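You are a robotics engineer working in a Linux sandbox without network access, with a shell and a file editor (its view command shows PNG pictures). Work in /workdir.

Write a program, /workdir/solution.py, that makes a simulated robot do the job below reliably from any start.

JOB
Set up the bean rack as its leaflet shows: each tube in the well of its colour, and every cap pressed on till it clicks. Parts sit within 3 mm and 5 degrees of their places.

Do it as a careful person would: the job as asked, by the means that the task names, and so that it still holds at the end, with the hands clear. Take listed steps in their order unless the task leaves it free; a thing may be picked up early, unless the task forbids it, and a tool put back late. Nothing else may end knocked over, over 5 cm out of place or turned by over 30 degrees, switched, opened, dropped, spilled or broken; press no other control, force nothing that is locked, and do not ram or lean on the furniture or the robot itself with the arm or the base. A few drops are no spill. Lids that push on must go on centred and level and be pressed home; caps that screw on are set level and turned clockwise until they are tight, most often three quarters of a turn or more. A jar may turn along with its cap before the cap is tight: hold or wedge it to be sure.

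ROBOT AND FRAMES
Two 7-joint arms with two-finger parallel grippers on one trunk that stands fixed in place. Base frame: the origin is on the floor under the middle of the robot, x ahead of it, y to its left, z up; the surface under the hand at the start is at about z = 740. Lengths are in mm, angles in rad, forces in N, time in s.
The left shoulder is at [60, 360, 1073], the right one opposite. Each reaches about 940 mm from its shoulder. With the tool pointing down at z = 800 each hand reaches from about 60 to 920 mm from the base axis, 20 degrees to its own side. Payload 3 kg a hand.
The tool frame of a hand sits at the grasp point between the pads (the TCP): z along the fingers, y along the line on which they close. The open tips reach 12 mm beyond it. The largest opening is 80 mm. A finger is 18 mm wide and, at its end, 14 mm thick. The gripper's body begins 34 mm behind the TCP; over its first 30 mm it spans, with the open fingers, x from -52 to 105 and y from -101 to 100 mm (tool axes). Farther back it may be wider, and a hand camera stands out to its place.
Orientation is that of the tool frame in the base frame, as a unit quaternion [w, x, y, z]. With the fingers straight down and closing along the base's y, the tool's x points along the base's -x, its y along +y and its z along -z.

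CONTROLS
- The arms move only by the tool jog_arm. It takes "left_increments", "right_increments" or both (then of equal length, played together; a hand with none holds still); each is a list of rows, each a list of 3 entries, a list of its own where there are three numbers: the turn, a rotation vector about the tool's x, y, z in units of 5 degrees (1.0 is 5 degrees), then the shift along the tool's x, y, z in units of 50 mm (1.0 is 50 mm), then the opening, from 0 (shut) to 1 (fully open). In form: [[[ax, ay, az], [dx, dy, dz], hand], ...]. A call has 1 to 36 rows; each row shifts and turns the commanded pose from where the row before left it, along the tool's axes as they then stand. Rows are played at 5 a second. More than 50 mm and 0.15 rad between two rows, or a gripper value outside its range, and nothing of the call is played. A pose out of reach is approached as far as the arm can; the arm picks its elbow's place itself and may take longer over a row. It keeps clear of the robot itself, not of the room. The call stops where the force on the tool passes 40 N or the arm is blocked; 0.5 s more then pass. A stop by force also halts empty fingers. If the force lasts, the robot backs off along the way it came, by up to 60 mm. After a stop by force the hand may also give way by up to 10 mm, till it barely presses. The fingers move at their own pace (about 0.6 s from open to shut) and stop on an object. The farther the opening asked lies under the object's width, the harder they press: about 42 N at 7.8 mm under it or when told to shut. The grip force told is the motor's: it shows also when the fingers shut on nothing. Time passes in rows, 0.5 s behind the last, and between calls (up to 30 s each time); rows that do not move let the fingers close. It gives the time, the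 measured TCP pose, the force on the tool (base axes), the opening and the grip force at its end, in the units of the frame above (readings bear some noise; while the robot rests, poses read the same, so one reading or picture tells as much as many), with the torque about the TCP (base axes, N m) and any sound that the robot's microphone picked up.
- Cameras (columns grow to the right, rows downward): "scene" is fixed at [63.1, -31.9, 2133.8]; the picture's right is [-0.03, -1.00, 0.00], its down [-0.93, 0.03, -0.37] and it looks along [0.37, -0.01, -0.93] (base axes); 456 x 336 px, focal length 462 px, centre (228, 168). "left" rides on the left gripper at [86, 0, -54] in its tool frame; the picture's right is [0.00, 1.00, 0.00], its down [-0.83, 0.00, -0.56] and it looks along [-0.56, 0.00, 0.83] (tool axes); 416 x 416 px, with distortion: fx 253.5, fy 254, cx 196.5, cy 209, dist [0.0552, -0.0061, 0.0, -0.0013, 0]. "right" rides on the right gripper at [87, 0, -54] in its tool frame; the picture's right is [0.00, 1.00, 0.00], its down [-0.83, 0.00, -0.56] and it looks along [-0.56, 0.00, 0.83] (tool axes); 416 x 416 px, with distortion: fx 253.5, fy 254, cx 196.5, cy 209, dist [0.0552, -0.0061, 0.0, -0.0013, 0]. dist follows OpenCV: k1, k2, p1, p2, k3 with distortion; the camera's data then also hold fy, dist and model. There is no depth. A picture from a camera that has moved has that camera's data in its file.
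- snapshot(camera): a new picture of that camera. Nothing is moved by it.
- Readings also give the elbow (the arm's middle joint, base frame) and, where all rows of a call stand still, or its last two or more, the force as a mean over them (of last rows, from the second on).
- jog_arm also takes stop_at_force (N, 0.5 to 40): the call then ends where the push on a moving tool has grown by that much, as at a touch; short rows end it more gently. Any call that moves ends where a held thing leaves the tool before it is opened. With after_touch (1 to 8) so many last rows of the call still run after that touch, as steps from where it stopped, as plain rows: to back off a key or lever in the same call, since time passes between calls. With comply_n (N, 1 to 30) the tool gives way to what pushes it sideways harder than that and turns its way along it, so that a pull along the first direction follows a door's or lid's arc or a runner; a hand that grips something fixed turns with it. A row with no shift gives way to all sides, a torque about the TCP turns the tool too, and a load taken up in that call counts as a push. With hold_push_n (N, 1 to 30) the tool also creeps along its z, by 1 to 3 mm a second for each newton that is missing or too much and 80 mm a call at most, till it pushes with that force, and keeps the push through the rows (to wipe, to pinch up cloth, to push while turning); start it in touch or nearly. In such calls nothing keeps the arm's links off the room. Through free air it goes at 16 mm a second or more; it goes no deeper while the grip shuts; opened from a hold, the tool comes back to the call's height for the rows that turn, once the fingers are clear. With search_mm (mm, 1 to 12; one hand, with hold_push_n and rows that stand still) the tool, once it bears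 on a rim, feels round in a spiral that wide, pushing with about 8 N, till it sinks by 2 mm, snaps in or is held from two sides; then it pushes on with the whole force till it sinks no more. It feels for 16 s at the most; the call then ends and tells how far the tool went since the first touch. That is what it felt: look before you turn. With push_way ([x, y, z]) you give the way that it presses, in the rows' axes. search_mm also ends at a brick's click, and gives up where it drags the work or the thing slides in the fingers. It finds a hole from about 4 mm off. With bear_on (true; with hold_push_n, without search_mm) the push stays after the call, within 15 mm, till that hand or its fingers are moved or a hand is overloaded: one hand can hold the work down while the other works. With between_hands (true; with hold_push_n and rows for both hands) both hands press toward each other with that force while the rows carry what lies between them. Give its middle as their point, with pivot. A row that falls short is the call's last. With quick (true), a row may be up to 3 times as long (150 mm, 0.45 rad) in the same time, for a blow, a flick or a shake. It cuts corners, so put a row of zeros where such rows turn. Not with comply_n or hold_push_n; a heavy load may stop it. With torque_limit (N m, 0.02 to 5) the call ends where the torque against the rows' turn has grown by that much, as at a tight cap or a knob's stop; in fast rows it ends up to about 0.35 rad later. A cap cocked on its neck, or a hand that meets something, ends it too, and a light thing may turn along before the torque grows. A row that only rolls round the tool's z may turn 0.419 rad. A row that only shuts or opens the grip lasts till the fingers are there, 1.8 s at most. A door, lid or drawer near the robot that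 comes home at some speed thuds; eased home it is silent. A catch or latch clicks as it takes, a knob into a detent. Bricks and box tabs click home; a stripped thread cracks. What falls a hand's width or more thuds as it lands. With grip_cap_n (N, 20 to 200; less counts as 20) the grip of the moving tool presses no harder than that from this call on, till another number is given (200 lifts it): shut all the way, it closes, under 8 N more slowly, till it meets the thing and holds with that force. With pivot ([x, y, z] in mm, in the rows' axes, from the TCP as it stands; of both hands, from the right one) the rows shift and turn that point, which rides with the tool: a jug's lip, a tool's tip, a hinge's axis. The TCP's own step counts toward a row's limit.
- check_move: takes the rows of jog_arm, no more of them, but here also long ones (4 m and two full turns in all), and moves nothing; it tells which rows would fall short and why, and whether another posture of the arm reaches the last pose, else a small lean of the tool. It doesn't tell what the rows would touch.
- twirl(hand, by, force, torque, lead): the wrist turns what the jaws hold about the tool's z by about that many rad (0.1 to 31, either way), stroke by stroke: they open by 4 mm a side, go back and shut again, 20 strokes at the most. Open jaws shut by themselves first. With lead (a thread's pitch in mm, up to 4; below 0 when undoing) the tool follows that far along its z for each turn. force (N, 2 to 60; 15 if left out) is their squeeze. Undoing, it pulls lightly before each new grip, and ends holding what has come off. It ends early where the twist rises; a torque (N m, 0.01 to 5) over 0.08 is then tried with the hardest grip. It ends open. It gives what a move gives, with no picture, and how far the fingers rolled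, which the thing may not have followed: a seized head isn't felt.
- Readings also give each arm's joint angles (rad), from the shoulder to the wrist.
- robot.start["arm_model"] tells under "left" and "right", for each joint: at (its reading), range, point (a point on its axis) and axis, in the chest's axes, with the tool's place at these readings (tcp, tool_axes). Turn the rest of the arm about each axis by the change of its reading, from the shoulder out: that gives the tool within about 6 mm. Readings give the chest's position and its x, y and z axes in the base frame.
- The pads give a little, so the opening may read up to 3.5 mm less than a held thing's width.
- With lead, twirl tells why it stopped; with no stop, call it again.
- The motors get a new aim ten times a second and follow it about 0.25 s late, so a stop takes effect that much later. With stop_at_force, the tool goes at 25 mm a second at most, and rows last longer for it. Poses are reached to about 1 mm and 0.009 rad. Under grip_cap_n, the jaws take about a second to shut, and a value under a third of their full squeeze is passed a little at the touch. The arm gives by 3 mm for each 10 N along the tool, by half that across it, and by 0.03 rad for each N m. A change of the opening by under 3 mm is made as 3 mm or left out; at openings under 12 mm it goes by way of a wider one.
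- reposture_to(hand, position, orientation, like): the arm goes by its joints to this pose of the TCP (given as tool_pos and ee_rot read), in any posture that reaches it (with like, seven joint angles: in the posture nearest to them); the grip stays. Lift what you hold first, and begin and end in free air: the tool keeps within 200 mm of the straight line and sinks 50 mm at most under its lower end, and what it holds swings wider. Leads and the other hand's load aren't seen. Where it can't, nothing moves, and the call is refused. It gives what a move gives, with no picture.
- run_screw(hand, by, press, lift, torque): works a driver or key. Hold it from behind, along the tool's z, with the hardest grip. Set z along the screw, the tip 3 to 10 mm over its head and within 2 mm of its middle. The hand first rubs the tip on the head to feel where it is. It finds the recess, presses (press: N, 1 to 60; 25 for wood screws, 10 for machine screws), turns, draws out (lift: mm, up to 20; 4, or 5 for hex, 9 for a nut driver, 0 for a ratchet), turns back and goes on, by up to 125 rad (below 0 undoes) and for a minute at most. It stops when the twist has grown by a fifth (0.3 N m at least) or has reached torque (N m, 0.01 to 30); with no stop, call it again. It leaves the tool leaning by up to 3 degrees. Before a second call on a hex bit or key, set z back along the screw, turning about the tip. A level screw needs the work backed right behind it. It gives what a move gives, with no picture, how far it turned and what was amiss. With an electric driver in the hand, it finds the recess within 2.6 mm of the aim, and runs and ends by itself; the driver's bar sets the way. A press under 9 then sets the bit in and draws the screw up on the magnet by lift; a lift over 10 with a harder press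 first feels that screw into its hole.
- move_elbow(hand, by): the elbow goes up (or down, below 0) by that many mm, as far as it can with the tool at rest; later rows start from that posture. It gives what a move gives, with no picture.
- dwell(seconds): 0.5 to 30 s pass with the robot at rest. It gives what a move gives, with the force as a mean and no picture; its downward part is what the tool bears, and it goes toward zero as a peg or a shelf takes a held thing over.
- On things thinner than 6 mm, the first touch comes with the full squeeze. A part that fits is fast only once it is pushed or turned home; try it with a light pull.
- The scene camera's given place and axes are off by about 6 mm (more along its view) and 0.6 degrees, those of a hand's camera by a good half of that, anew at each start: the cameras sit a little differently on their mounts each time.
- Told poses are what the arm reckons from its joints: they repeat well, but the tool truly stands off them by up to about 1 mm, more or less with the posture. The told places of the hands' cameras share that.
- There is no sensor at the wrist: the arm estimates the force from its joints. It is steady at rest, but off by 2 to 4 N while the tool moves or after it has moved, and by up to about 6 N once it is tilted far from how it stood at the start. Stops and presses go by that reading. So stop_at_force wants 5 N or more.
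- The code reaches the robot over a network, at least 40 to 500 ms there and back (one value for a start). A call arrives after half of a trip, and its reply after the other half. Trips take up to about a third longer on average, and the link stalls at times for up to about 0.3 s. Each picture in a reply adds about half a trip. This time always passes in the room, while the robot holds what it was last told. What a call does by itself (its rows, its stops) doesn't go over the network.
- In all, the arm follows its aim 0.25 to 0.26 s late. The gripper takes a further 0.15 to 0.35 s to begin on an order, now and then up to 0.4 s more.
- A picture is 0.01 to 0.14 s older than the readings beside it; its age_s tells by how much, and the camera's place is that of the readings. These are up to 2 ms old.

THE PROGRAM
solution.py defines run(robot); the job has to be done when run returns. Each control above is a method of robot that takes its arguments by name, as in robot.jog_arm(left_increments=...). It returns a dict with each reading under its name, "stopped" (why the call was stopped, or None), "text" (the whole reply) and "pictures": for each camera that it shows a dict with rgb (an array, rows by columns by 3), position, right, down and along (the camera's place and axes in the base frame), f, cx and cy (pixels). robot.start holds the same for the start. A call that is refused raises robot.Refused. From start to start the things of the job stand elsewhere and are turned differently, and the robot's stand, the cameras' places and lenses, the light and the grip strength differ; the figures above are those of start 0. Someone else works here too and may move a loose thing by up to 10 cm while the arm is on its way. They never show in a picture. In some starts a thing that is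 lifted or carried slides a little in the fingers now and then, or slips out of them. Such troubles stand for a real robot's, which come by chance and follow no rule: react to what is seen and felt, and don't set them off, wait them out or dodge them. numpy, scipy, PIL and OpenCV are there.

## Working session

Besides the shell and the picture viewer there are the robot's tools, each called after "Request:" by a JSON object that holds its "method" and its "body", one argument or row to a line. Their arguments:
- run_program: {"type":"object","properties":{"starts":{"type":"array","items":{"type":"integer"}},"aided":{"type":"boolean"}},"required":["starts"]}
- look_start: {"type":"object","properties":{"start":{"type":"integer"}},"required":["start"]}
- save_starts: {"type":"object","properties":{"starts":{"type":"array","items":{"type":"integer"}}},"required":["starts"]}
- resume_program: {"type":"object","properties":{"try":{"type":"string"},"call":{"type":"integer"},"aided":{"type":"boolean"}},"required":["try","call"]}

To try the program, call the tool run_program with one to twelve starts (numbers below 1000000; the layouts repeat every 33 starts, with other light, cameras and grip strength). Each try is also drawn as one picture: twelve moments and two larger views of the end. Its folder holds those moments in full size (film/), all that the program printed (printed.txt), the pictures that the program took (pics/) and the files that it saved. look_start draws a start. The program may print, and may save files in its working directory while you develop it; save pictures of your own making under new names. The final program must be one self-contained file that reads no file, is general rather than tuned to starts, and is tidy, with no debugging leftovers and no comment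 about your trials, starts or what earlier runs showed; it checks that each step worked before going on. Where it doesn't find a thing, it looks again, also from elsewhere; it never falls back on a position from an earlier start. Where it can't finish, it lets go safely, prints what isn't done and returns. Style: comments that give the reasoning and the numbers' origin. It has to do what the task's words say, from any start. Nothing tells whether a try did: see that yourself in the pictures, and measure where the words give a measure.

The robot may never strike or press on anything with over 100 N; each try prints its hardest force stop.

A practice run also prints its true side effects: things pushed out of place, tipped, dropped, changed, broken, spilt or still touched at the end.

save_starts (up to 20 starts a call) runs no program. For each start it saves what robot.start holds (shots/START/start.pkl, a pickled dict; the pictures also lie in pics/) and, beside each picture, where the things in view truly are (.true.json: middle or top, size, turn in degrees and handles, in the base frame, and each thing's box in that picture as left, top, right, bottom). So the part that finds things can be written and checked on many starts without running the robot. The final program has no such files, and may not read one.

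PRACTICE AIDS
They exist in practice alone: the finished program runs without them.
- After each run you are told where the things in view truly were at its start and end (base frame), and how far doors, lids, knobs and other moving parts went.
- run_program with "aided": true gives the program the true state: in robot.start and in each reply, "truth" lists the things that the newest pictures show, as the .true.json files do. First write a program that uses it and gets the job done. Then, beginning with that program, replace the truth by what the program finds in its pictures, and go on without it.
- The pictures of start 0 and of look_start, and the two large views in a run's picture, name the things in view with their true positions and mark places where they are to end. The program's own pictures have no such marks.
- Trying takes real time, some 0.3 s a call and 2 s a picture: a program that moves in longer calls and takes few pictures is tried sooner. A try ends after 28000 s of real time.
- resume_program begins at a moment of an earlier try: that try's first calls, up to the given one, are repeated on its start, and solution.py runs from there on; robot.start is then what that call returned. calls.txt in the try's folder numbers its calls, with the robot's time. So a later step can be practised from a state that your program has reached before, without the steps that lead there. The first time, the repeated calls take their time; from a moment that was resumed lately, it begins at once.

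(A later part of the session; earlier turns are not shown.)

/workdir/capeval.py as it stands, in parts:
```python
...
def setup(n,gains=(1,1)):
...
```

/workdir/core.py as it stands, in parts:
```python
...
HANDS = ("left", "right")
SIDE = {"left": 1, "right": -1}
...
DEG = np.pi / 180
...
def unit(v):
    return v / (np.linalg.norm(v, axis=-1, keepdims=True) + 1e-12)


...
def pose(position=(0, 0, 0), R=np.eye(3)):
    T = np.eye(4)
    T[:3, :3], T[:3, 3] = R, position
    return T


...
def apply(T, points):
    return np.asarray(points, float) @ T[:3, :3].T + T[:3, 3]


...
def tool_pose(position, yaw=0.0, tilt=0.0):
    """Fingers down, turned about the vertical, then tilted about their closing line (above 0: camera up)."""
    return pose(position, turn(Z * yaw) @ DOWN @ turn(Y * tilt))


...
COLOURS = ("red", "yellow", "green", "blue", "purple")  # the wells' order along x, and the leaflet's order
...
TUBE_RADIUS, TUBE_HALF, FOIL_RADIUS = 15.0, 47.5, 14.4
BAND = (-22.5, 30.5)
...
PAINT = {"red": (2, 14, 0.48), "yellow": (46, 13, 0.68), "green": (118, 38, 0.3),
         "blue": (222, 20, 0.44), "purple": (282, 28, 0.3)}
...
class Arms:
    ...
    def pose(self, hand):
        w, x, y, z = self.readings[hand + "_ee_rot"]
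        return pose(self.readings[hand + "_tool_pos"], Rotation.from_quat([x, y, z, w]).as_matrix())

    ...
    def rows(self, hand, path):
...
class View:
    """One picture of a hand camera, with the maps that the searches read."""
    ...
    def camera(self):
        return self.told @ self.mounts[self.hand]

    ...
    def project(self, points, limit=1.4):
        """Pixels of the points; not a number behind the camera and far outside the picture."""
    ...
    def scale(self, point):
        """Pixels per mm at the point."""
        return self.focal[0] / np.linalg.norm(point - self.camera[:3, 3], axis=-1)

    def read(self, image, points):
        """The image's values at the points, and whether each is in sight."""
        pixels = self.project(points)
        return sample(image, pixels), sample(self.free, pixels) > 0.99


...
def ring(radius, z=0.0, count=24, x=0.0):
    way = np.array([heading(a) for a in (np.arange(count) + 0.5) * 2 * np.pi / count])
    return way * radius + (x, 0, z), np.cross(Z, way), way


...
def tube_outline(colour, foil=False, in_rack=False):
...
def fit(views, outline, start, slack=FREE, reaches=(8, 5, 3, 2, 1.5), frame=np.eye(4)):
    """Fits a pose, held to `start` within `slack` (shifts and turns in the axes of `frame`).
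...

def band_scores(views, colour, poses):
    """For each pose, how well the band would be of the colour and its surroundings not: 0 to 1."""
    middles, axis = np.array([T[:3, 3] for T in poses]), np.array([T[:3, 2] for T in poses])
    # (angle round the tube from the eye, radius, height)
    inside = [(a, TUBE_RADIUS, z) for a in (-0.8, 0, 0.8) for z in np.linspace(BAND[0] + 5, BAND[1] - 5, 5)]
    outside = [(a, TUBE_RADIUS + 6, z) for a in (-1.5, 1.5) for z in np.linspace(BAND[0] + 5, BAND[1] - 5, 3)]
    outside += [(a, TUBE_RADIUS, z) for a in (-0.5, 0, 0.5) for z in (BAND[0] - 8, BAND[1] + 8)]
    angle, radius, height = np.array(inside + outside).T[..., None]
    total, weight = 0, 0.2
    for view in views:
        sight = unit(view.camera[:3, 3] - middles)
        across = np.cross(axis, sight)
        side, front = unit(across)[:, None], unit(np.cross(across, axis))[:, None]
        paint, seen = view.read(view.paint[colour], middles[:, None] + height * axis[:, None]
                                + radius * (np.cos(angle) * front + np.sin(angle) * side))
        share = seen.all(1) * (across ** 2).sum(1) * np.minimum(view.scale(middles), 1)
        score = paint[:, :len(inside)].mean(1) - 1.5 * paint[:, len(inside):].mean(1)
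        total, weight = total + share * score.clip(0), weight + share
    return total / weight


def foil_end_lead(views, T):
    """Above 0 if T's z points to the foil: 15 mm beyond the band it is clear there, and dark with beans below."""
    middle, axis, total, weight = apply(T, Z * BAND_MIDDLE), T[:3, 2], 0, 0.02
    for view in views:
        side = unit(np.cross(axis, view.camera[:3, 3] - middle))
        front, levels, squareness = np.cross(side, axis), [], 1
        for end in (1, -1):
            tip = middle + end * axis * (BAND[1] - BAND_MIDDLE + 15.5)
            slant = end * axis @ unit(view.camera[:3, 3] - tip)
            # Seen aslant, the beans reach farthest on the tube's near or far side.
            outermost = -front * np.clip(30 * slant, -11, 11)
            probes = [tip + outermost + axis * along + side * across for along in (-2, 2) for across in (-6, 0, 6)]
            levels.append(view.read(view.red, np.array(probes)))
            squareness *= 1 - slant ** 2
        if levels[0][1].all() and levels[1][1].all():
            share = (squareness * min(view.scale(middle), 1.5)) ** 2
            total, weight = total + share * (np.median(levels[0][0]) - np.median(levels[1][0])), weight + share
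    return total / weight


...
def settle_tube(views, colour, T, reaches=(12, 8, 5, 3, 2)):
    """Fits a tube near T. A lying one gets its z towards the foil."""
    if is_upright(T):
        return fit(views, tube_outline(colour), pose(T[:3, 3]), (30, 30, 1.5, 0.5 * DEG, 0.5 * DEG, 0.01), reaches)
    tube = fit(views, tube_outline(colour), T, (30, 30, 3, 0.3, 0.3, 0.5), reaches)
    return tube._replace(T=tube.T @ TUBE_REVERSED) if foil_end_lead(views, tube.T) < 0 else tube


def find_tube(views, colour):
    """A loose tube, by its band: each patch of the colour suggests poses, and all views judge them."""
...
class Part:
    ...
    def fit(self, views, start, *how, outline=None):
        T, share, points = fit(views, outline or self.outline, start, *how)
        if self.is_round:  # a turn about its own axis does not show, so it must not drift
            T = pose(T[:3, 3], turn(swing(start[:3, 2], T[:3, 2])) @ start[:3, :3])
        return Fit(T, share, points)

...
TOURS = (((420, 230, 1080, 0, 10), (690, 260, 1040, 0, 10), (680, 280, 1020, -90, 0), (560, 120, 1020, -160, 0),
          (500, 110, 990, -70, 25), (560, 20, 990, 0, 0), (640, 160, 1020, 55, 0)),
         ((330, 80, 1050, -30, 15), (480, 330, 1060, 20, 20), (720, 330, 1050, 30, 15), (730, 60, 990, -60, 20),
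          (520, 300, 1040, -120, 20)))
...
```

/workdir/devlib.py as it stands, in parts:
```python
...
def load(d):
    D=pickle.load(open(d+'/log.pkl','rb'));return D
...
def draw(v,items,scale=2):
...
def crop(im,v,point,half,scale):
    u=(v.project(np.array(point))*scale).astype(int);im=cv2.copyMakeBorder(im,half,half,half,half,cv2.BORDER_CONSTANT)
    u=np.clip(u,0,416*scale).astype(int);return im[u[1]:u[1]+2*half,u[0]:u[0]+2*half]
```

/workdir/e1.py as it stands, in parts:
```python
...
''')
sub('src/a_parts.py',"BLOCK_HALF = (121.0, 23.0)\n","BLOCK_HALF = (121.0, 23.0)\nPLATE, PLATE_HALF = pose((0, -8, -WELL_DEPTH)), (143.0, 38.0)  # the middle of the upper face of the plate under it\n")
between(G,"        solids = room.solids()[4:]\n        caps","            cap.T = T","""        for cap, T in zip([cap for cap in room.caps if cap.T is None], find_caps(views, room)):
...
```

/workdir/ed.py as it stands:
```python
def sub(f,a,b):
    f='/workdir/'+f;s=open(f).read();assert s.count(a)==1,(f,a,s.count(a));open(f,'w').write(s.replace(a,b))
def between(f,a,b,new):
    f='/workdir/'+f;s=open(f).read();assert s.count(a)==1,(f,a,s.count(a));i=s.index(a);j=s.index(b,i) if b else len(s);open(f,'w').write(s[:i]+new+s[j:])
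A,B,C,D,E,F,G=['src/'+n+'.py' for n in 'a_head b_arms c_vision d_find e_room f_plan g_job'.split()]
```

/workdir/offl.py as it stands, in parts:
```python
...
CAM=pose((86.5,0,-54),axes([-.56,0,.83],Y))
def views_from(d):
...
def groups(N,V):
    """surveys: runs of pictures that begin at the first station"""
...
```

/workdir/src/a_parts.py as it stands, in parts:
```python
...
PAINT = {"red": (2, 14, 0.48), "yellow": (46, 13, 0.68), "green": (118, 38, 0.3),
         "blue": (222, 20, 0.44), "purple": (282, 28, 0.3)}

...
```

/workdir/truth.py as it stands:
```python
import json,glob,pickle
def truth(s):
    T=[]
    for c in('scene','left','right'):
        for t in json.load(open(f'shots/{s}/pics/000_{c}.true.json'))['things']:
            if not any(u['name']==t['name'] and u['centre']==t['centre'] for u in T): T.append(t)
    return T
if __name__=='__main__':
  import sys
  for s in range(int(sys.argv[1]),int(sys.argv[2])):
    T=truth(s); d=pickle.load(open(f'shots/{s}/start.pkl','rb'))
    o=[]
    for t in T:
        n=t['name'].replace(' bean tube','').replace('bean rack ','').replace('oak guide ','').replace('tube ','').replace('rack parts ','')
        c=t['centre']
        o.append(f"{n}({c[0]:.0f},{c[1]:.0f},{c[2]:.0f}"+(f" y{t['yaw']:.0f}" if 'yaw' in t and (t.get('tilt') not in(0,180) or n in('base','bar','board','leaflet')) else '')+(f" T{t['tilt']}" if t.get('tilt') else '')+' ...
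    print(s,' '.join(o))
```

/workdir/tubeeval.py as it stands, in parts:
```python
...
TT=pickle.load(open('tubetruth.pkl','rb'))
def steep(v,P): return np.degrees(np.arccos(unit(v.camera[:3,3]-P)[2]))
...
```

```bash
cd /workdir && cat > t56.py <<'EOF'
from tubeeval import *
R=pickle.load(open('te_old.pkl','rb'))
R=[r for r in R if not(r['P'][0]<400 and abs(r['P'][2]-800)<1.5)]
good=np.array([max([c[1] for c in r['cand'] if c[0]<12],default=0) for r in R])
print(len(R),np.percentile(good,(0,1,2,5,25,50)).round(2).tolist())
for k in np.argsort(good)[:10]: r=R[k];print(r['n'],r['d'],r['c'],r['P'],r['tilt'],round(good[k],2),r['err'])
S=pickle.load(open('te_olds.pkl','rb'));S=[r for r in S if not(r['P'][0]<400 and abs(r['P'][2]-800)<1.5)]
rng=np.random.default_rng(1);rows=[];seen=set()
for k in rng.permutation(len(S)):
    r=S[k]
    if r['err'] is not None or (r['d'],r['c']) in seen: continue
    seen.add((r['d'],r['c']));s,vs,room=setup(r['n']);P=np.array(r['P']);good=[v for v in vs if v.read(v.free,P)[1] and steep(v,P)<24][:2]
    f=fit(good,tube_outline(r['c']),pose(P),(30,30,1.5,.01,.01,.01),(5,3,2));g=fit(good,tube_outline(r['c'],foil=True),pose(P),(30,30,1.5,.01,.01,.01),(5,3,2))
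    print(r['n'],r['c'],[round(steep(v,P)) for v in good],[round(v.scale(P),1) for v in good],'share',round(f.share,2),f.points,'foil',round(g.share,2),g.points,'band',band_scores(good,r['c'],[pose(P)]).round(2))
    rows.append(np.vstack([np.hstack([crop(draw(v,[],3),v,P,80,3),crop(cv2.resize(np.dstack([v.paint[r['c']]*255]*3).astype(np.uint8),None,fx=3,fy=3),v,P,80,3)]) for v in good]))
    if len(rows)==10: break
cv2.imwrite('m.png',np.vstack([np.hstack(rows[:5]),np.hstack(rows[5:])]))
EOF
OMP_NUM_THREADS=1 python3 t56.py
```

```text
723 [0.14, 0.21, 0.26, 0.33, 0.53, 0.62]
64 017_start76 red [717.0, 307.0, 804.0] 0 0.14 None
64 017_start76 green [630.0, 347.0, 804.0] 0 0.17 0.9194051229111526
226 026_start147 green [579.0, 352.0, 804.0] 0 0.17 0.8828942520021053
232 026_start155 blue [755.0, 298.0, 803.0] 0 0.19 1.8292278897985146
208 022_start122 blue [755.0, 298.0, 803.0] 0 0.2 0.6093535064222815
138 019_start95 yellow [688.0, 271.0, 804.0] 0 0.2 1.042076617718803
231 026_start155 blue [755.0, 298.0, 803.0] 0 0.2 2.0519253423824466
107 018_start89 blue [755.0, 298.0, 803.0] 0 0.21 0.6903954218390512
236 026_start162 red [503.0, 52.0, 755.0] 90 0.22 1.4710876370785306
119 019_start92 blue [751.0, 330.0, 803.0] 0 0.24 1.2764287308625222
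6 blue [21, 16] [np.float64(0.8), np.float64(0.9)] share 0.46 74 foil 0.67 140 band [0.2]
232 red [8, 15] [np.float64(0.8), np.float64(0.8)] share 0.41 54 foil 0.71 118 band [0.2]
139 blue [15, 8] [np.float64(0.9), np.float64(0.9)] share 0.34 53 foil 0.63 119 band [0.1]
46 red [10, 13] [np.float64(0.8), np.float64(0.9)] share 0.44 50 foil 0.77 113 band [0.2]
151 green [12, 23] [np.float64(0.8), np.float64(0.8)] share 0.52 64 foil 0.68 116 band [0.3]
45 blue [9, 15] [np.float64(0.8), np.float64(0.9)] share 0.35 54 foil 0.69 118 band [0.]
138 red [11, 20] [np.float64(0.9), np.float64(0.9)] share 0.45 44 foil 0.41 93 band [0.]
190 blue [20, 15] [np.float64(0.8), np.float64(0.9)] share 0.48 73 foil 0.68 137 band [0.2]
35 yellow [10, 14] [np.float64(0.8), np.float64(0.9)] share 0.29 52 foil 0.65 116 band [0.1]
185 green [9, 21] [np.float64(0.9), np.float64(0.9)] share 0.5 44 foil 0.7 93 band [0.]
```

View /workdir/m.png

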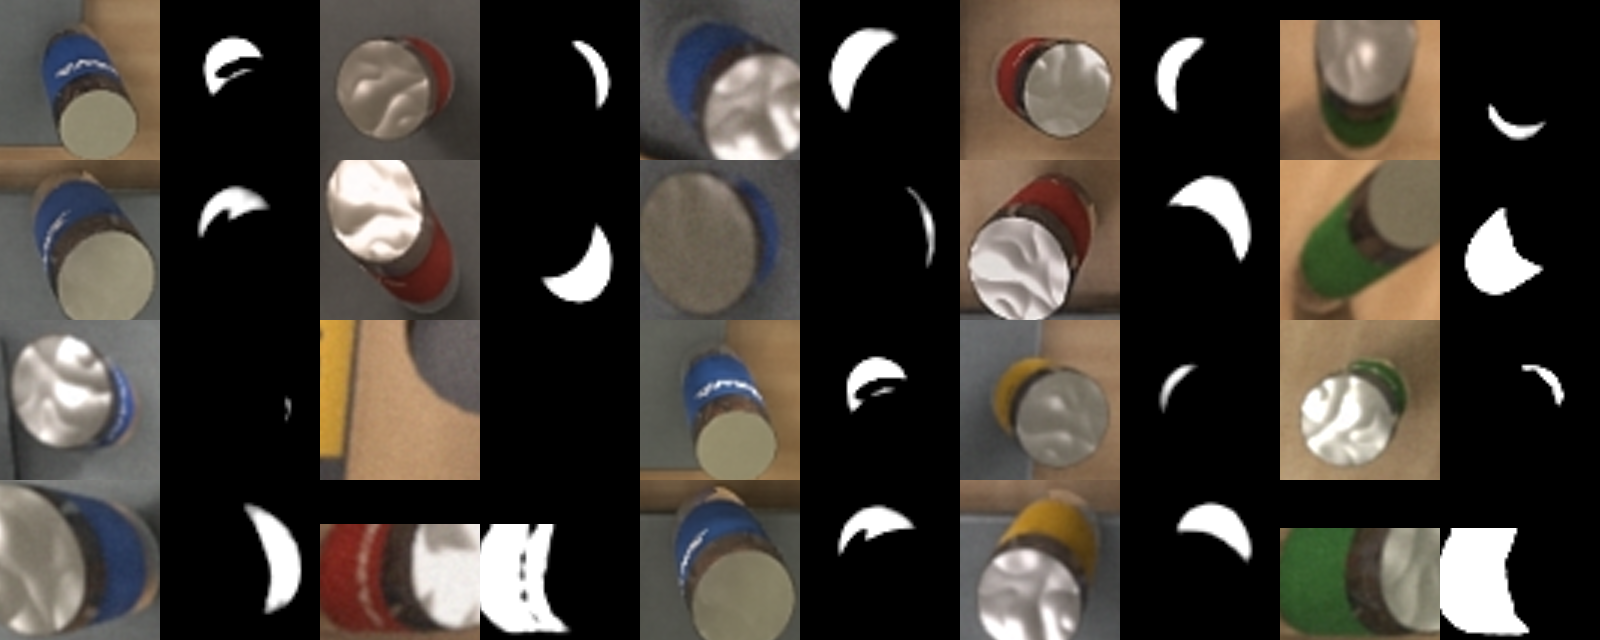

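```bash
cd /workdir && cp -r src bak/src_c11_start && python3 - <<'EOF'
from ed import *
between(D,'def band_scores(','def foil_end_lead','''def band_scores(views, colour, poses):
    """For each pose, how well the band would be of the colour and its surroundings not: 0 to 1."""
    middles, axis = np.array([T[:3, 3] for T in poses]), np.array([T[:3, 2] for T in poses])
    # (angle round the tube from the eye, radius, height, how far the probe lies beyond that in the picture)
    inside = [(a, TUBE_RADIUS, z, 0) for a in (-0.8, 0, 0.8) for z in np.linspace(BAND[0] + 5, BAND[1] - 5, 5)]
    outside = [(a, TUBE_RADIUS + 6, z, 0) for a in (-1.5, 1.5) for z in np.linspace(BAND[0] + 5, BAND[1] - 5, 3)]
    outside += [(a, TUBE_RADIUS, z + 4 * way, 4 * way) for a in (-0.5, 0, 0.5) for z, way in zip(BAND, (-1, 1))]
    angle, radius, height, beyond = np.array(inside + outside).T[..., None]
    total, weight = 0, 0.2
    for view in views:
        across = np.cross(axis, unit(view.camera[:3, 3] - middles))
        shown = np.linalg.norm(across, axis=1)  # of the band's length; seen from an end, it is just a crescent
        side, front = unit(across)[:, None], unit(np.cross(across, axis))[:, None]
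        along = height + beyond / np.maximum(shown, 0.1)[:, None, None]
        paint, seen = view.read(view.paint[colour], middles[:, None] + along * axis[:, None]
                                + radius * (np.cos(angle) * front + np.sin(angle) * side))
        share = seen.all(1) * shown * np.minimum(view.scale(middles), 1)
        score = paint[:, :len(inside)].mean(1) - 1.5 * paint[:, len(inside):].mean(1)
        total, weight = total + share * score.clip(0), weight + share
    return total / weight


''')
sub(D,"""        return fit(views, tube_outline(colour), pose(T[:3, 3]), (30, 30, 1.5, 0.5 * DEG, 0.5 * DEG, 0.01), reaches)
""","""        slack = (30, 30, 1.5, 0.5 * DEG, 0.5 * DEG, 0.01)
        return fit(views, tube_outline(colour, foil=True), pose(T[:3, 3]), slack, reaches)
""")
EOF
python3 - <<'EOF'
s=open('/workdir/tubeeval.py').read()
s=s.replace("        use=vs\n","        if P[0]<400 and abs(P[2]-800)<1.5: continue\n        use=vs\n")
open('/workdir/tubeeval.py','w').write(s)
EOF
export OMP_NUM_THREADS=1; time python3 tubeeval.py steep all n1s 14; python3 tubeeval.py all s3 n1 10
```

```text
267 none 40 wrong 3
true  [0.0, 0.0, 0.0, 0.25, 0.37, 0.49, 0.59, 0.63, 0.71]
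false [0.0, 0.0, 0.0, 0.03, 0.06, 0.1, 0.15, 0.17, 0.18]
7 016_start1 red [479.0, 132.0, 788.0] 0 err None true 0 false 0.07 (172, [557.0, -377.0, 743.0], False)
34 017_start66 yellow [646.0, 302.0, 803.0] 0 err 2 true 0.18 false 0.09 (137, [648.0, 302.0, 802.0], True)
35 017_start66 yellow [646.0, 302.0, 803.0] 0 err None true 0 false 0.1 (376, [621.0, 60.0, 749.0], False)
45 017_start69 blue [608.0, 216.0, 804.0] 0 err None true 0 false 0.02 (132, [607.0, 218.0, 791.0], True)
48 017_start71 blue [636.0, 208.0, 803.0] 0 err None true 0 false 0.06 (128, [822.0, -2.0, 753.0], False)
48 017_start71 purple [640.0, -121.0, 804.0] 0 err 1 true 0.22 false 0.01 (119, [640.0, -120.0, 805.0], True)
49 017_start71 blue [636.0, 208.0, 803.0] 0 err None true 0 false 0.06 (130, [814.0, -15.0, 766.0], False)
49 017_start71 purple [640.0, -121.0, 804.0] 0 err 1 true 0.22 false 0.0 (123, [640.0, -120.0, 805.0], True)
56 017_start72 red [464.0, 33.0, 788.0] 0 err 206 true 0 false 0.18 (212, [668.0, 46.0, 764.0], False)
57 017_start72 red [457.0, 34.0, 788.0] 0 err 564 true 0 false 0.16 (187, [728.0, -459.0, 749.0], False)
61 017_start75 purple [628.0, 204.0, 804.0] 0 err None true 0 false 0.07 (260, [675.0, -55.0, 786.0], True)
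62 017_start75 purple [628.0, 204.0, 804.0] 0 err 3 true 0.19 false 0.03 (88, [628.0, 205.0, 801.0], True)
64 017_start76 red [717.0, 307.0, 804.0] 0 err None true 0.09 false 0.12 (271, [641.0, -273.0, 752.0], False)
64 017_start76 green [630.0, 347.0, 804.0] 0 err None true 0.05 false 0.03 (142, [630.0, 347.0, 801.0], True)
241 none 0 wrong 0
true  [0.21, 0.3, 0.38, 0.59, 0.69, 0.76, 0.81, 0.87, 0.88]
false [0.0, 0.0, 0.0, 0.0, 0.0, 0.06, 0.12, 0.14, 0.23]
138 019_start95 yellow [688.0, 271.0, 804.0] 0 err 1 true 0.21 false 0.03 (683, [687.0, 271.0, 803.0], True)
real	1m32.208s
user	2m59.764s
sys	0m1.688s
```

```bash
cd /workdir && cat > t57.py <<'EOF'
from tubeeval import *
rows=[]
for a in sys.argv[1:]:
    n,c=a.split(':');n=int(n);s,vs,room=setup(n);P=np.array(TT[n][c]['centre'])
    good=sorted([v for v in vs if v.read(v.free,P)[1]],key=lambda v:-v.scale(P))[:7]
    f=settle_tube(vs,c,pose(P))
    print(n,c,'share',round(f.share,2),f.points,'band',band_scores(vs,c,[f.T]).round(2).tolist(),[(round(steep(v,P)),round(float(v.scale(P)),1),round(float(band_scores([v]*20,c,[f.T])[0]),2)) for v in good])
    t=[np.hstack([crop(draw(v,[],2),v,P,56,2),crop(cv2.resize(np.dstack([v.paint[c]*255]*3).astype(np.uint8),None,fx=2,fy=2),v,P,56,2)]) for v in good]
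    rows.append(np.hstack(t+[0*t[0]]*(7-len(t))))
cv2.imwrite('m.png',np.vstack(rows))
EOF
OMP_NUM_THREADS=1 python3 t57.py 138:yellow 64:red 64:green 226:green 232:blue 7:red 56:red 48:blue
```

```text
138 yellow share 0.51 683 band [0.4] [(19, 0.9, 0.77), (19, 0.9, 0.0), (14, 0.8, 0.52), (14, 0.8, 0.0), (37, 0.7, 0.95), (37, 0.7, 0.0), (54, 0.6, 0.0)]
64 red share 0.42 347 band [0.35] [(14, 0.9, 0.75), (20, 0.8, 0.0), (43, 0.7, 0.07), (48, 0.5, 0.0), (68, 0.3, 0.95)]
64 green share 0.45 290 band [0.39] [(12, 0.9, 0.55), (16, 0.8, 0.0), (41, 0.7, 0.0), (44, 0.7, 0.25), (70, 0.3, 0.96)]
226 green share 0.62 583 band [0.47] [(21, 0.9, 0.85), (5, 0.8, 0.0), (18, 0.8, 0.45), (17, 0.8, 0.56), (27, 0.7, 0.83), (45, 0.7, 0.13), (38, 0.6, 0.83)]
232 blue share 0.65 619 band [0.45] [(20, 0.9, 0.28), (16, 0.8, 0.25), (25, 0.8, 0.57), (44, 0.7, 0.45), (34, 0.7, 0.74), (58, 0.5, 0.0), (44, 0.5, 0.69)]
7 red share 0.83 583 band [0.88] [(23, 0.9, 0.0), (6, 0.9, 0.06), (30, 0.8, 0.98), (29, 0.8, 0.95), (25, 0.6, 0.84), (45, 0.6, 0.98), (47, 0.6, 0.97)]
56 red share 0.85 555 band [0.9] [(4, 1.0, 0.0), (12, 0.9, 0.0), (25, 0.8, 0.96), (34, 0.7, 0.95), (37, 0.7, 0.97), (41, 0.7, 0.97), (33, 0.6, 0.97)]
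48 blue share 0.79 584 band [0.81] [(12, 0.9, 0.0), (25, 0.8, 0.79), (11, 0.8, 0.62), (30, 0.8, 0.97), (31, 0.8, 0.92), (46, 0.7, 0.91), (49, 0.7, 0.0)]
```

View /workdir/m.png

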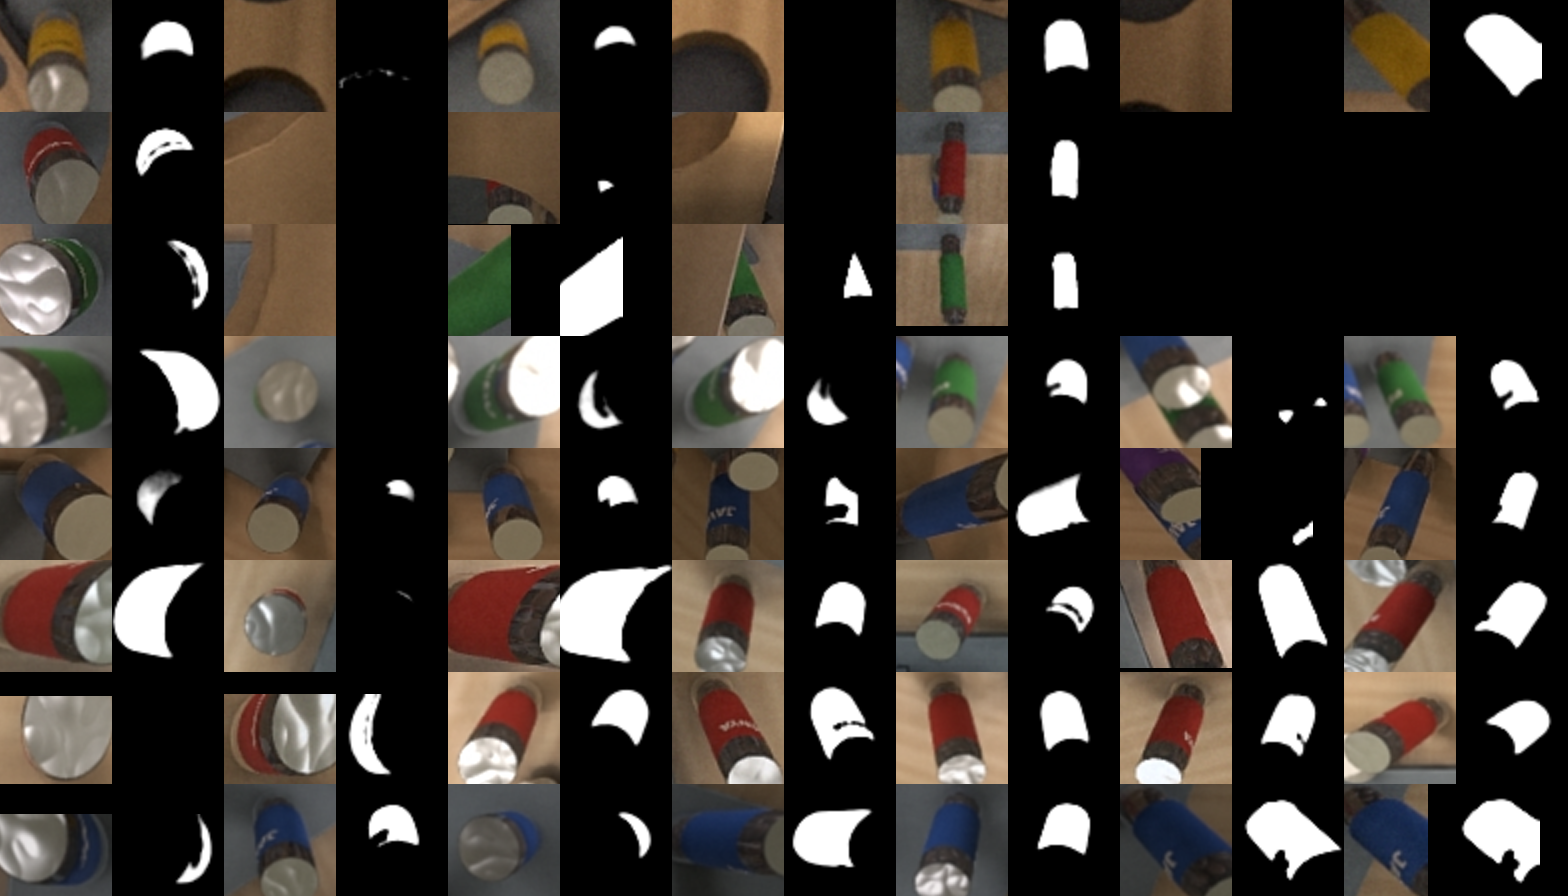

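```bash
cd /workdir && cat > t58.py <<'EOF'
from offl import *
N,V,get,m=views_from('runs/033_start1052');G=groups(N,V);m.update(pickle.load(open('m1052.pkl','rb')))
_b=core.best_pose
def bp(res,least): print('   ',[(r.T[:3,3].round().tolist(),round(r.share,2)) for r in sorted(res,key=lambda r:-r.share)[:2]]);return _b(res,least)
core.best_pose=bp
print([[len(x) for x in g] for g in G])
for g in G[1:3]:
    for ns in (g[0],g[0]+g[1]): find_tube([get(n) for n in ns],'blue')
core.best_pose=_b
v0=get(G[0][0][0])
def station(h,st):
    x,y,z,yaw,t=st;s=SIDE[h];tool=tool_pose((x,s*y,z),s*yaw*DEG,t*DEG);cam=tool@CAM
    p=dict(V[G[0][0][0]][0],rgb=v0.rgb,position=cam[:3,3],along=cam[:3,2],right=cam[:3,0]);return View(p,h,tool,80,{h:np.eye(4) for h in HANDS})
def cover(views,P):
    w=0
    for v in views:
        pts=apply(pose(P),np.vstack([ring(21,z,6)[0] for z in (-30,38)]));ok=v.read(v.free,pts)[1].all()
        w+=ok*np.linalg.norm(np.cross(Z,unit(v.camera[:3,3]-P)))*min(v.scale(P),1)
    return w
t1=[station(h,s) for h in HANDS for s in TOURS[0]];t2=[station(h,s) for h in HANDS for s in TOURS[1]]
ys=range(0,561,40)
for name,vs in (('tour 1',t1),('both',t1+t2)):
    print(name,' '.join(f'{y:4}' for y in ys))
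    for x in range(220,1001,60): print(f'{x:5}',' '.join(f'{cover(vs,np.array([x,y,790.])):4.1f}' for y in ys))
print('2nd tour reached in 1052:',[(V[n][1],np.round(get(n).tool[:3,3]).astype(int).tolist()) for n in G[2][1]])
EOF
OMP_NUM_THREADS=1 python3 t58.py
```

```text
[[14, 0], [14, 8], [14, 8], [14, 8], [14, 8], [14, 8], [14, 8]]
    [([426.0, 349.0, 781.0], np.float64(0.01)), ([423.0, 340.0, 758.0], np.float64(0.0))]
    [([429.0, 352.0, 787.0], np.float64(0.09)), ([414.0, 365.0, 770.0], np.float64(0.04))]
    [([427.0, 349.0, 781.0], np.float64(0.04)), ([448.0, 301.0, 806.0], np.float64(0.01))]
tour 1    0   40   80  120  160  200  240  280  320  360  400  440  480  520  560
  220  0.8  0.8  0.8  0.8  0.4  0.4  0.0  0.0  0.0  0.0  0.0  0.0  0.0  0.0  0.0
  280  0.8  0.8  0.8  0.8  0.0  0.0  0.0  0.4  0.0  0.0  0.0  0.0  0.0  0.0  0.0
  340  1.3  1.2  1.5  1.0  0.9  0.4  0.5  0.5  0.2  0.2  0.3  0.3  0.0  0.0  0.0
  400  1.2  1.6  1.0  0.9  0.8  0.8  0.9  0.1  0.2  0.2  0.3  0.3  0.0  0.0  0.0
  460  2.3  1.9  1.8  1.3  0.7  0.8  1.2  0.9  0.6  0.6  0.3  0.3  0.3  0.0  0.0
  520  2.7  2.7  2.5  2.9  2.3  1.9  2.0  1.8  1.0  1.1  0.8  0.8  0.3  0.0  0.0
  580  3.9  3.9  2.6  3.0  2.5  2.1  2.1  1.9  2.0  1.6  1.1  0.4  0.4  0.4  0.0
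  640  3.4  2.1  2.5  2.7  3.0  2.5  1.9  1.4  1.4  1.5  0.3  0.3  0.0  0.4  0.0
  700  1.9  2.2  2.5  3.2  2.8  2.7  2.1  1.6  1.5  1.4  0.8  0.8  0.0  0.0  0.0
  760  1.8  1.8  3.0  2.4  1.9  1.9  1.8  1.7  1.7  1.7  0.8  0.8  0.8  0.4  0.4
  820  1.0  2.1  1.7  2.1  2.0  1.9  1.9  1.9  1.8  1.8  0.8  0.4  0.8  0.4  0.4
  880  1.3  1.2  1.2  1.6  2.1  2.0  1.5  1.0  1.5  1.1  0.7  0.7  0.4  0.8  0.4
  940  0.8  0.8  1.3  0.8  0.8  0.4  0.4  0.4  0.7  0.8  0.4  0.4  0.4  0.4  0.4
 1000  0.8  0.8  0.8  1.2  1.1  0.8  0.4  0.4  0.4  0.4  0.8  0.4  0.4  0.3  0.3
both    0   40   80  120  160  200  240  280  320  360  400  440  480  520  560
  220  1.3  1.3  1.3  1.3  0.5  0.4  0.0  0.0  0.0  0.0  0.0  0.0  0.0  0.0  0.0
  280  1.3  1.3  1.3  1.6  0.9  0.2  0.2  0.7  0.4  0.3  0.3  0.3  0.3  0.0  0.0
  340  1.8  1.7  2.4  1.5  1.5  1.6  1.3  1.0  0.7  0.8  0.5  0.6  0.3  0.3  0.0
  400  1.8  2.6  2.0  1.9  1.7  1.7  1.6  0.9  0.5  0.6  0.8  0.9  0.3  0.3  0.3
  460  3.8  3.0  2.9  2.6  1.7  1.6  2.0  1.2  0.8  0.9  0.7  0.8  0.9  0.7  0.3
  520  4.2  3.5  3.6  3.6  3.3  3.2  2.9  2.1  1.3  1.3  1.5  1.3  0.9  0.0  0.0
  580  5.4  5.4  3.3  3.7  3.2  3.1  3.1  2.5  2.5  2.2  1.8  1.2  1.0  0.4  0.0
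  640  4.8  3.5  3.1  2.9  3.9  3.0  2.3  2.1  2.0  2.1  1.1  1.0  0.7  1.1  0.4
  700  3.2  3.1  2.6  3.6  3.5  3.5  2.6  2.0  2.3  2.3  1.4  1.4  0.7  0.7  0.7
  760  2.5  2.5  3.6  3.1  2.9  2.4  2.4  2.0  2.3  2.6  1.4  1.5  1.5  0.4  0.4
  820  1.7  2.9  2.5  2.9  2.7  2.6  2.2  2.5  2.1  2.1  1.1  0.8  1.2  0.8  0.4
  880  1.3  1.7  1.7  2.1  2.5  2.3  1.8  1.4  1.8  1.5  1.1  1.1  0.8  1.1  0.7
  940  0.8  0.8  1.7  0.8  0.8  0.8  0.4  0.4  0.7  1.2  0.8  0.8  0.8  0.7  0.7
 1000  0.8  0.8  0.8  1.2  1.1  0.8  0.4  0.4  0.4  0.8  1.1  0.7  0.7  0.7  0.7
2nd tour reached in 1052: [('left', [329, 80, 1049]), ('left', [479, 331, 1058]), ('left', [719, 331, 1048]), ('left', [520, 300, 1039]), ('right', [330, -80, 1051]), ('right', [480, -330, 1060]), ('right', [719, -330, 1049]), ('right', [520, -299, 1040])]
```

```bash
cd /workdir && cat > t59.py <<'EOF'
from offl import *
N,V,get,m=views_from('runs/033_start1052');G=groups(N,V);m.update(pickle.load(open('m1052.pkl','rb')))
vs=[get(n) for n in G[2][0]+G[2][1]];P=np.array((429,350,787.5));c='blue'
good=sorted([v for v in vs if v.read(v.free,P)[1]],key=lambda v:-v.scale(P))[:7]
f=settle_tube(vs,c,pose(P));print(f.T[:3,3],f.share,f.points,band_scores(vs,c,[f.T]).round(2).tolist())
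for v in good:
    g=fit([v],tube_outline(c,foil=True),f.T,np.full(6,1e-3),(2,));print(v.n,v.hand,round(np.degrees(np.arccos(unit(v.camera[:3,3]-P)[2]))),round(v.scale(P),2),round(g.share,2),g.points,round(float(band_scores([v]*30,c,[f.T])[0]),2))
cv2.imwrite('m.png',np.vstack([np.hstack([crop(draw(v,[(tube_outline(c,True),f.T)],3),v,P,110,3) for v in good]),np.hstack([crop(cv2.resize(np.dstack([v.paint[c]*255]*3).astype(np.uint8),None,fx=3,fy=3),v,P,110,3) for v in good])]))
EOF
OMP_NUM_THREADS=1 python3 t59.py
```

```text
[428.4 351.4 788.6] 0.5703971119133574 277 [0.13]
271 left 20 0.72 0.49 71 0.06
267 left 8 0.72 0.5 52 0.0
228 left 23 0.65 0.57 74 0.14
248 right 69 0.31 0.65 69 0.29
```

View /workdir/m.png

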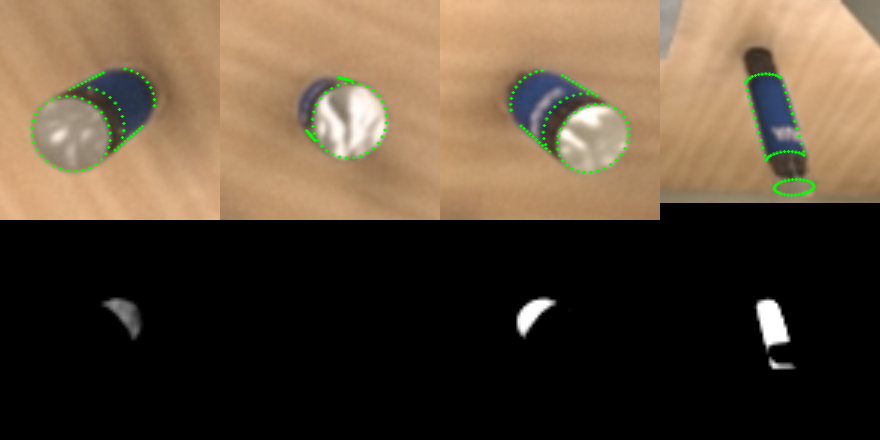

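```bash
cd /workdir && cat > t60.py <<'EOF'
from tubeeval import *
def band_px(v,T):
    across=np.cross(T[:3,2],unit(v.camera[:3,3]-T[:3,3]))
    if np.linalg.norm(across)<0.3: return np.zeros((0,3))
    side,front=unit(across),unit(np.cross(across,T[:3,2]))
    pts=np.array([T[:3,3]+z*T[:3,2]+15*(np.cos(a)*front+np.sin(a)*side) for a in(-.5,0,.5) for z in np.linspace(-12,20,7)])
    c,ok=v.read(cv2.GaussianBlur(v.rgb,(0,0),.8),pts);return c[ok] if ok.all() else c[:0]
def job(n):
    s,vs,r=setup(n)
    if s['k'] or r.board is None or n not in TT: return []
    out=[]
    for h in HANDS:
        V=[v for v in vs if v.hand==h];rec=dict(n=n,d=s['d'],h=h)
        g=np.array([(x,y,0) for x in range(-270,271,20) for y in range(-110,111,20)],float)
        rec['board']=np.vstack([c[ok] for v in V for c,ok in [v.read(cv2.GaussianBlur(v.rgb,(0,0),.8),apply(r.board,g))]])
        rec['wood']=np.array([np.median(v.rgb[(v.wood*v.free>.9)],0) for v in V if (v.wood*v.free>.9).sum()>2000])
        for t in r.tubes:
            if t.T is not None: rec[t.colour]=np.array([np.median(c,0) for v in V for c in [band_px(v,t.T)] if len(c)]).reshape(-1,3)
        out.append(rec)
    return out
if __name__=='__main__':
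    with mp.Pool(2) as P: R=sum(P.map(job,range(241)),[])
    pickle.dump(R,open('colours.pkl','wb'));print(len(R))
EOF
OMP_NUM_THREADS=1 python3 t60.py; cat > t61.py <<'EOF'
from devlib import *
R=pickle.load(open('colours.pkl','rb'));q=(0,1,5,25,50,75,95,99,100)
def hsv(c): return cv2.cvtColor(((np.float32(c).reshape(-1,1,3))+3)/258,cv2.COLOR_RGB2HSV).reshape(-1,3)
def ch(c): c=np.log(np.asarray(c)+3);return np.stack([c[...,0]-c[...,1],c[...,2]-c[...,1]],-1)
W=np.array([ch(np.median(r['wood'],0)) for r in R]);P=lambda a:np.percentile(a,q).round(2).tolist()
print('wood r/g',P(W[:,0]),'b/g',P(W[:,1]));ref=np.median(W,0);print(np.exp(ref).round(3).tolist())
print('spread within a survey',np.mean([ch(r['wood']).std(0) for r in R],0).round(3).tolist())
B=np.array([ch(np.median(r['board'],0)) for r in R]);print('board r/g',P(B[:,0]),'b/g',P(B[:,1]));print('corr',[round(np.corrcoef(W[:,k],B[:,k])[0,1],2) for k in(0,1)],[round(np.polyfit(W[:,k],B[:,k],1)[0],2) for k in (0,1)])
for name,k in (('raw',0),('balanced',1)):
    gain=[np.exp(k*np.array([ref[0]-w[0],0,ref[1]-w[1]])) for w in W];print(name)
    bs=[]
    for r,g in zip(R,gain):
        x=hsv((r['board']+3)*g-3);x=x[(x[:,0]>195)&(x[:,0]<250)];bs.append(np.percentile(x[:,1],90) if len(x)>100 else 0)
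    print('  board sat p90',P(bs))
    for c in COLOURS:
        x=np.array([hsv((np.median(r[c],0)+3)*g-3)[0] for r,g in zip(R,gain) if len(r.get(c,()))>=3]);x[:,0]=(x[:,0]-PAINT[c][0]+180)%360-180
        print('  ',c,PAINT[c],'hue',np.percentile(x[:,0],(0,2,50,98,100)).round().tolist(),'sat',np.percentile(x[:,1],(0,2,10,50,100)).round(2).tolist())
EOF
OMP_NUM_THREADS=1 python3 t61.py
```

```text
166
wood r/g [0.13, 0.14, 0.17, 0.19, 0.21, 0.23, 0.26, 0.28, 0.29] b/g [-0.41, -0.39, -0.37, -0.32, -0.3, -0.28, -0.25, -0.23, -0.22]
[1.2309999465942383, 0.7419999837875366]
spread within a survey [0.012000000104308128, 0.017999999225139618]
board r/g [-0.08, -0.07, -0.05, -0.01, 0.01, 0.04, 0.09, 0.12, 0.15] b/g [-0.23, -0.19, -0.16, -0.12, -0.08, -0.06, -0.01, 0.01, 0.04]
corr [np.float64(0.79), np.float64(0.77)] [np.float64(1.13), np.float64(0.97)]
raw
  board sat p90 [0.0, 0.0, 0.0, 0.0, 0.0, 0.06, 0.19, 0.4, 0.54]
   red (2, 14, 0.48) hue [-2.0, -0.0, 3.0, 5.0, 5.0] sat [0.59, 0.62, 0.67, 0.74, 0.83]
   yellow (46, 13, 0.68) hue [-8.0, -7.0, -4.0, -0.0, 1.0] sat [0.75, 0.77, 0.8, 0.85, 0.93]
   green (118, 38, 0.3) hue [-29.0, -21.0, -7.0, 4.0, 11.0] sat [0.41, 0.43, 0.45, 0.5, 0.57]
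   blue (222, 20, 0.44) hue [-11.0, -7.0, -2.0, 0.0, 2.0] sat [0.42, 0.51, 0.54, 0.6, 0.68]
   purple (282, 28, 0.3) hue [-19.0, -14.0, -3.0, 17.0, 19.0] sat [0.42, 0.44, 0.46, 0.5, 0.56]
balanced
  board sat p90 [0.0, 0.0, 0.0, 0.0, 0.0, 0.05, 0.36, 0.5, 0.51]
   red (2, 14, 0.48) hue [-0.0, 0.0, 3.0, 4.0, 5.0] sat [0.59, 0.63, 0.67, 0.74, 0.81]
   yellow (46, 13, 0.68) hue [-7.0, -6.0, -4.0, -1.0, 1.0] sat [0.75, 0.76, 0.8, 0.85, 0.92]
   green (118, 38, 0.3) hue [-24.0, -17.0, -6.0, 4.0, 4.0] sat [0.42, 0.43, 0.45, 0.49, 0.55]
   blue (222, 20, 0.44) hue [-7.0, -6.0, -2.0, 1.0, 3.0] sat [0.46, 0.53, 0.56, 0.61, 0.67]
   purple (282, 28, 0.3) hue [-12.0, -10.0, -3.0, 8.0, 21.0] sat [0.4, 0.45, 0.47, 0.5, 0.57]
```

```bash
cd /workdir && cat > t62.py <<'EOF'
from offl import *
out=[];done=set()
for d in sorted(glob.glob('runs/0[23]*_start*')):
    st=int(d.split('start')[1]);fs=sorted(glob.glob(d+'/pics/0[0-3]*_left.png')+glob.glob(d+'/pics/0[0-3]*_right.png'))
    if st in done or len(fs)<12: continue
    done.add(st)
    for h in HANDS:
        S=[];D=[]
        for f in [f for f in fs if h in f][1:8]:
            x=cv2.cvtColor((cv2.GaussianBlur(cv2.imread(f)[...,::-1].astype(np.float32),(0,0),.8)+3)/258,cv2.COLOR_RGB2HSV)
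            m=np.abs(x[...,0]-222)<21;S.append([(m&(x[...,1]>t)).sum() for t in (.42,.38,.34,.30,.26,.22)])
        S=np.sum(S,0);out.append((S[2]/S[0],st,h,d,S.tolist()))
out.sort(reverse=True);print(len(out))
for o in out[:8]+out[len(out)//2:len(out)//2+1]+out[-2:]: print(round(o[0],2),*o[1:])
EOF
OMP_NUM_THREADS=1 python3 t62.py
```

```text
202
3.07 1009 right runs/028_start1009 [174, 279, 535, 789, 1018, 1213]
2.62 1017 right runs/023_start1017 [138, 237, 361, 528, 720, 889]
2.49 1018 right runs/023_start1018 [535, 972, 1330, 1665, 2025, 2315]
2.46 126 right runs/020_start126 [312, 539, 766, 990, 1254, 1506]
1.97 1014 right runs/023_start1014 [792, 1150, 1557, 1865, 2186, 2529]
1.9 174 right runs/030_start174 [927, 1356, 1760, 2095, 2393, 2691]
1.77 1046 right runs/033_start1046 [1081, 1526, 1909, 2285, 2616, 2910]
1.76 1004 right runs/028_start1004 [663, 915, 1167, 1406, 1634, 1923]
1.26 134 right runs/026_start134 [1361, 1532, 1721, 1921, 2107, 2321]
1.12 1017 left runs/023_start1017 [3203, 3379, 3586, 3758, 3929, 4098]
1.11 112 left runs/022_start112 [2647, 2782, 2926, 3039, 3163, 3281]
```

```bash
cd /workdir && cat >> t62.py <<'EOF'
print('largest areas');out.sort(key=lambda o:-(o[4][4]-o[4][0]))
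for o in out[:5]: print(*o[1:])
EOF
export OMP_NUM_THREADS=1; python3 t62.py | tail -6; python3 - <<'EOF'
from ed import *
sub('src/a_parts.py','"blue": (222, 20, 0.44)','"blue": (222, 20, 0.34)')
EOF
python3 t59.py; python3 t58.py | head -5
```

```text
largest areas
1019 right runs/023_start1019 [3521, 4084, 4576, 5034, 5576, 6041]
128 right runs/020_start128 [4143, 4677, 5215, 5719, 6172, 6660]
1052 right runs/033_start1052 [3243, 3793, 4262, 4687, 5168, 5598]
161 right runs/026_start161 [4527, 5028, 5507, 5959, 6417, 6848]
147 left runs/026_start147 [3015, 3534, 4015, 4448, 4884, 5354]
[428.3 351.2 788.8] 0.6847826086956522 276 [0.31]
271 left 20 0.72 0.76 71 0.39
267 left 8 0.72 0.52 52 0.0
228 left 23 0.65 0.65 74 0.38
248 right 69 0.31 0.75 68 0.47
[[14, 0], [14, 8], [14, 8], [14, 8], [14, 8], [14, 8], [14, 8]]
    [([429.0, 351.0, 787.0], np.float64(0.08)), ([427.0, 347.0, 801.0], np.float64(0.06))]
    [([429.0, 351.0, 789.0], np.float64(0.12)), ([288.0, -54.0, 754.0], np.float64(0.02))]
    [([428.0, 351.0, 788.0], np.float64(0.22)), ([428.0, 348.0, 798.0], np.float64(0.14))]
    [([428.0, 351.0, 789.0], np.float64(0.21)), ([428.0, 351.0, 791.0], np.float64(0.21))]
```

```bash
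cd /workdir && cat > t63.py <<'EOF'
from offl import *
N,V,get,m=views_from('runs/033_start1052');G=groups(N,V);m.update(pickle.load(open('m1052.pkl','rb')))
P=np.array((428.5,351,787.5));c='blue';rows=[]
for g in G[1:3]:
    vs=[get(n) for n in g[0]+g[1]]
    good=sorted([v for v in vs if v.read(v.free,P)[1]],key=lambda v:-v.scale(P))[:5];top=[];low=[]
    for v in good:
        got=[];rd=v.read;v.read=lambda im,p:(got.append(p),rd(im,p))[1];sc=band_scores([v],c,[pose(P)]);v.read=rd
        im=cv2.resize(np.dstack([v.paint[c]*200]*3).astype(np.uint8),None,fx=5,fy=5)
        for k,u in enumerate(v.project(got[0][0])):
            if np.isfinite(u).all(): cv2.circle(im,tuple(np.round((u+.5)*5-.5).astype(int)),2,(0,255,0) if k<15 else (0,0,255),-1)
        val=rd(v.paint[c],got[0][0])[0];print(v.n,round(val[:15].mean(),2),val[15:].round(1).tolist())
        top.append(crop(draw(v,[],5),v,P,130,5));low.append(crop(im,v,P,130,5))
    rows+=[np.hstack(x+[0*x[0]]*(5-len(x))) for x in (top,low)]
cv2.imwrite('m.png',np.vstack(rows))
EOF
OMP_NUM_THREADS=1 python3 t63.py
```

```text
131 0.33 [0.0, 0.0, 0.0, 0.0, 0.0, 0.0, 0.0, 0.0, 0.0, 0.0, 0.0, 0.0]
126 0.0 [0.0, 0.0, 0.0, 0.0, 0.0, 0.0, 0.0, 0.0, 0.0, 0.0, 0.0, 0.0]
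88 0.4 [0.0, 0.0, 0.0, 0.0, 0.0, 0.0, 0.0, 0.0, 0.0, 0.0, 0.0, 0.0]
110 0.04 [0.0, 0.0, 0.0, 0.0, 0.0, 0.0, 0.0, 0.0, 0.0, 0.0, 0.0, 0.0]
271 0.37 [0.0, 0.0, 0.0, 0.0, 0.0, 0.0, 0.0, 0.0, 0.0, 0.0, 0.0, 0.0]
267 0.0 [0.0, 0.0, 0.0, 0.0, 0.0, 0.0, 0.0, 0.0, 0.0, 0.0, 0.0, 0.0]
228 0.4 [0.0, 0.0, 0.0, 0.0, 0.0, 0.0, 0.0, 0.0, 0.0, 0.0, 0.0, 0.0]
248 0.43 [0.0, 0.0, 0.0, 0.0, 0.0, 0.0, 0.0, 0.0, 0.0, 0.0, 0.0, 0.0]
```

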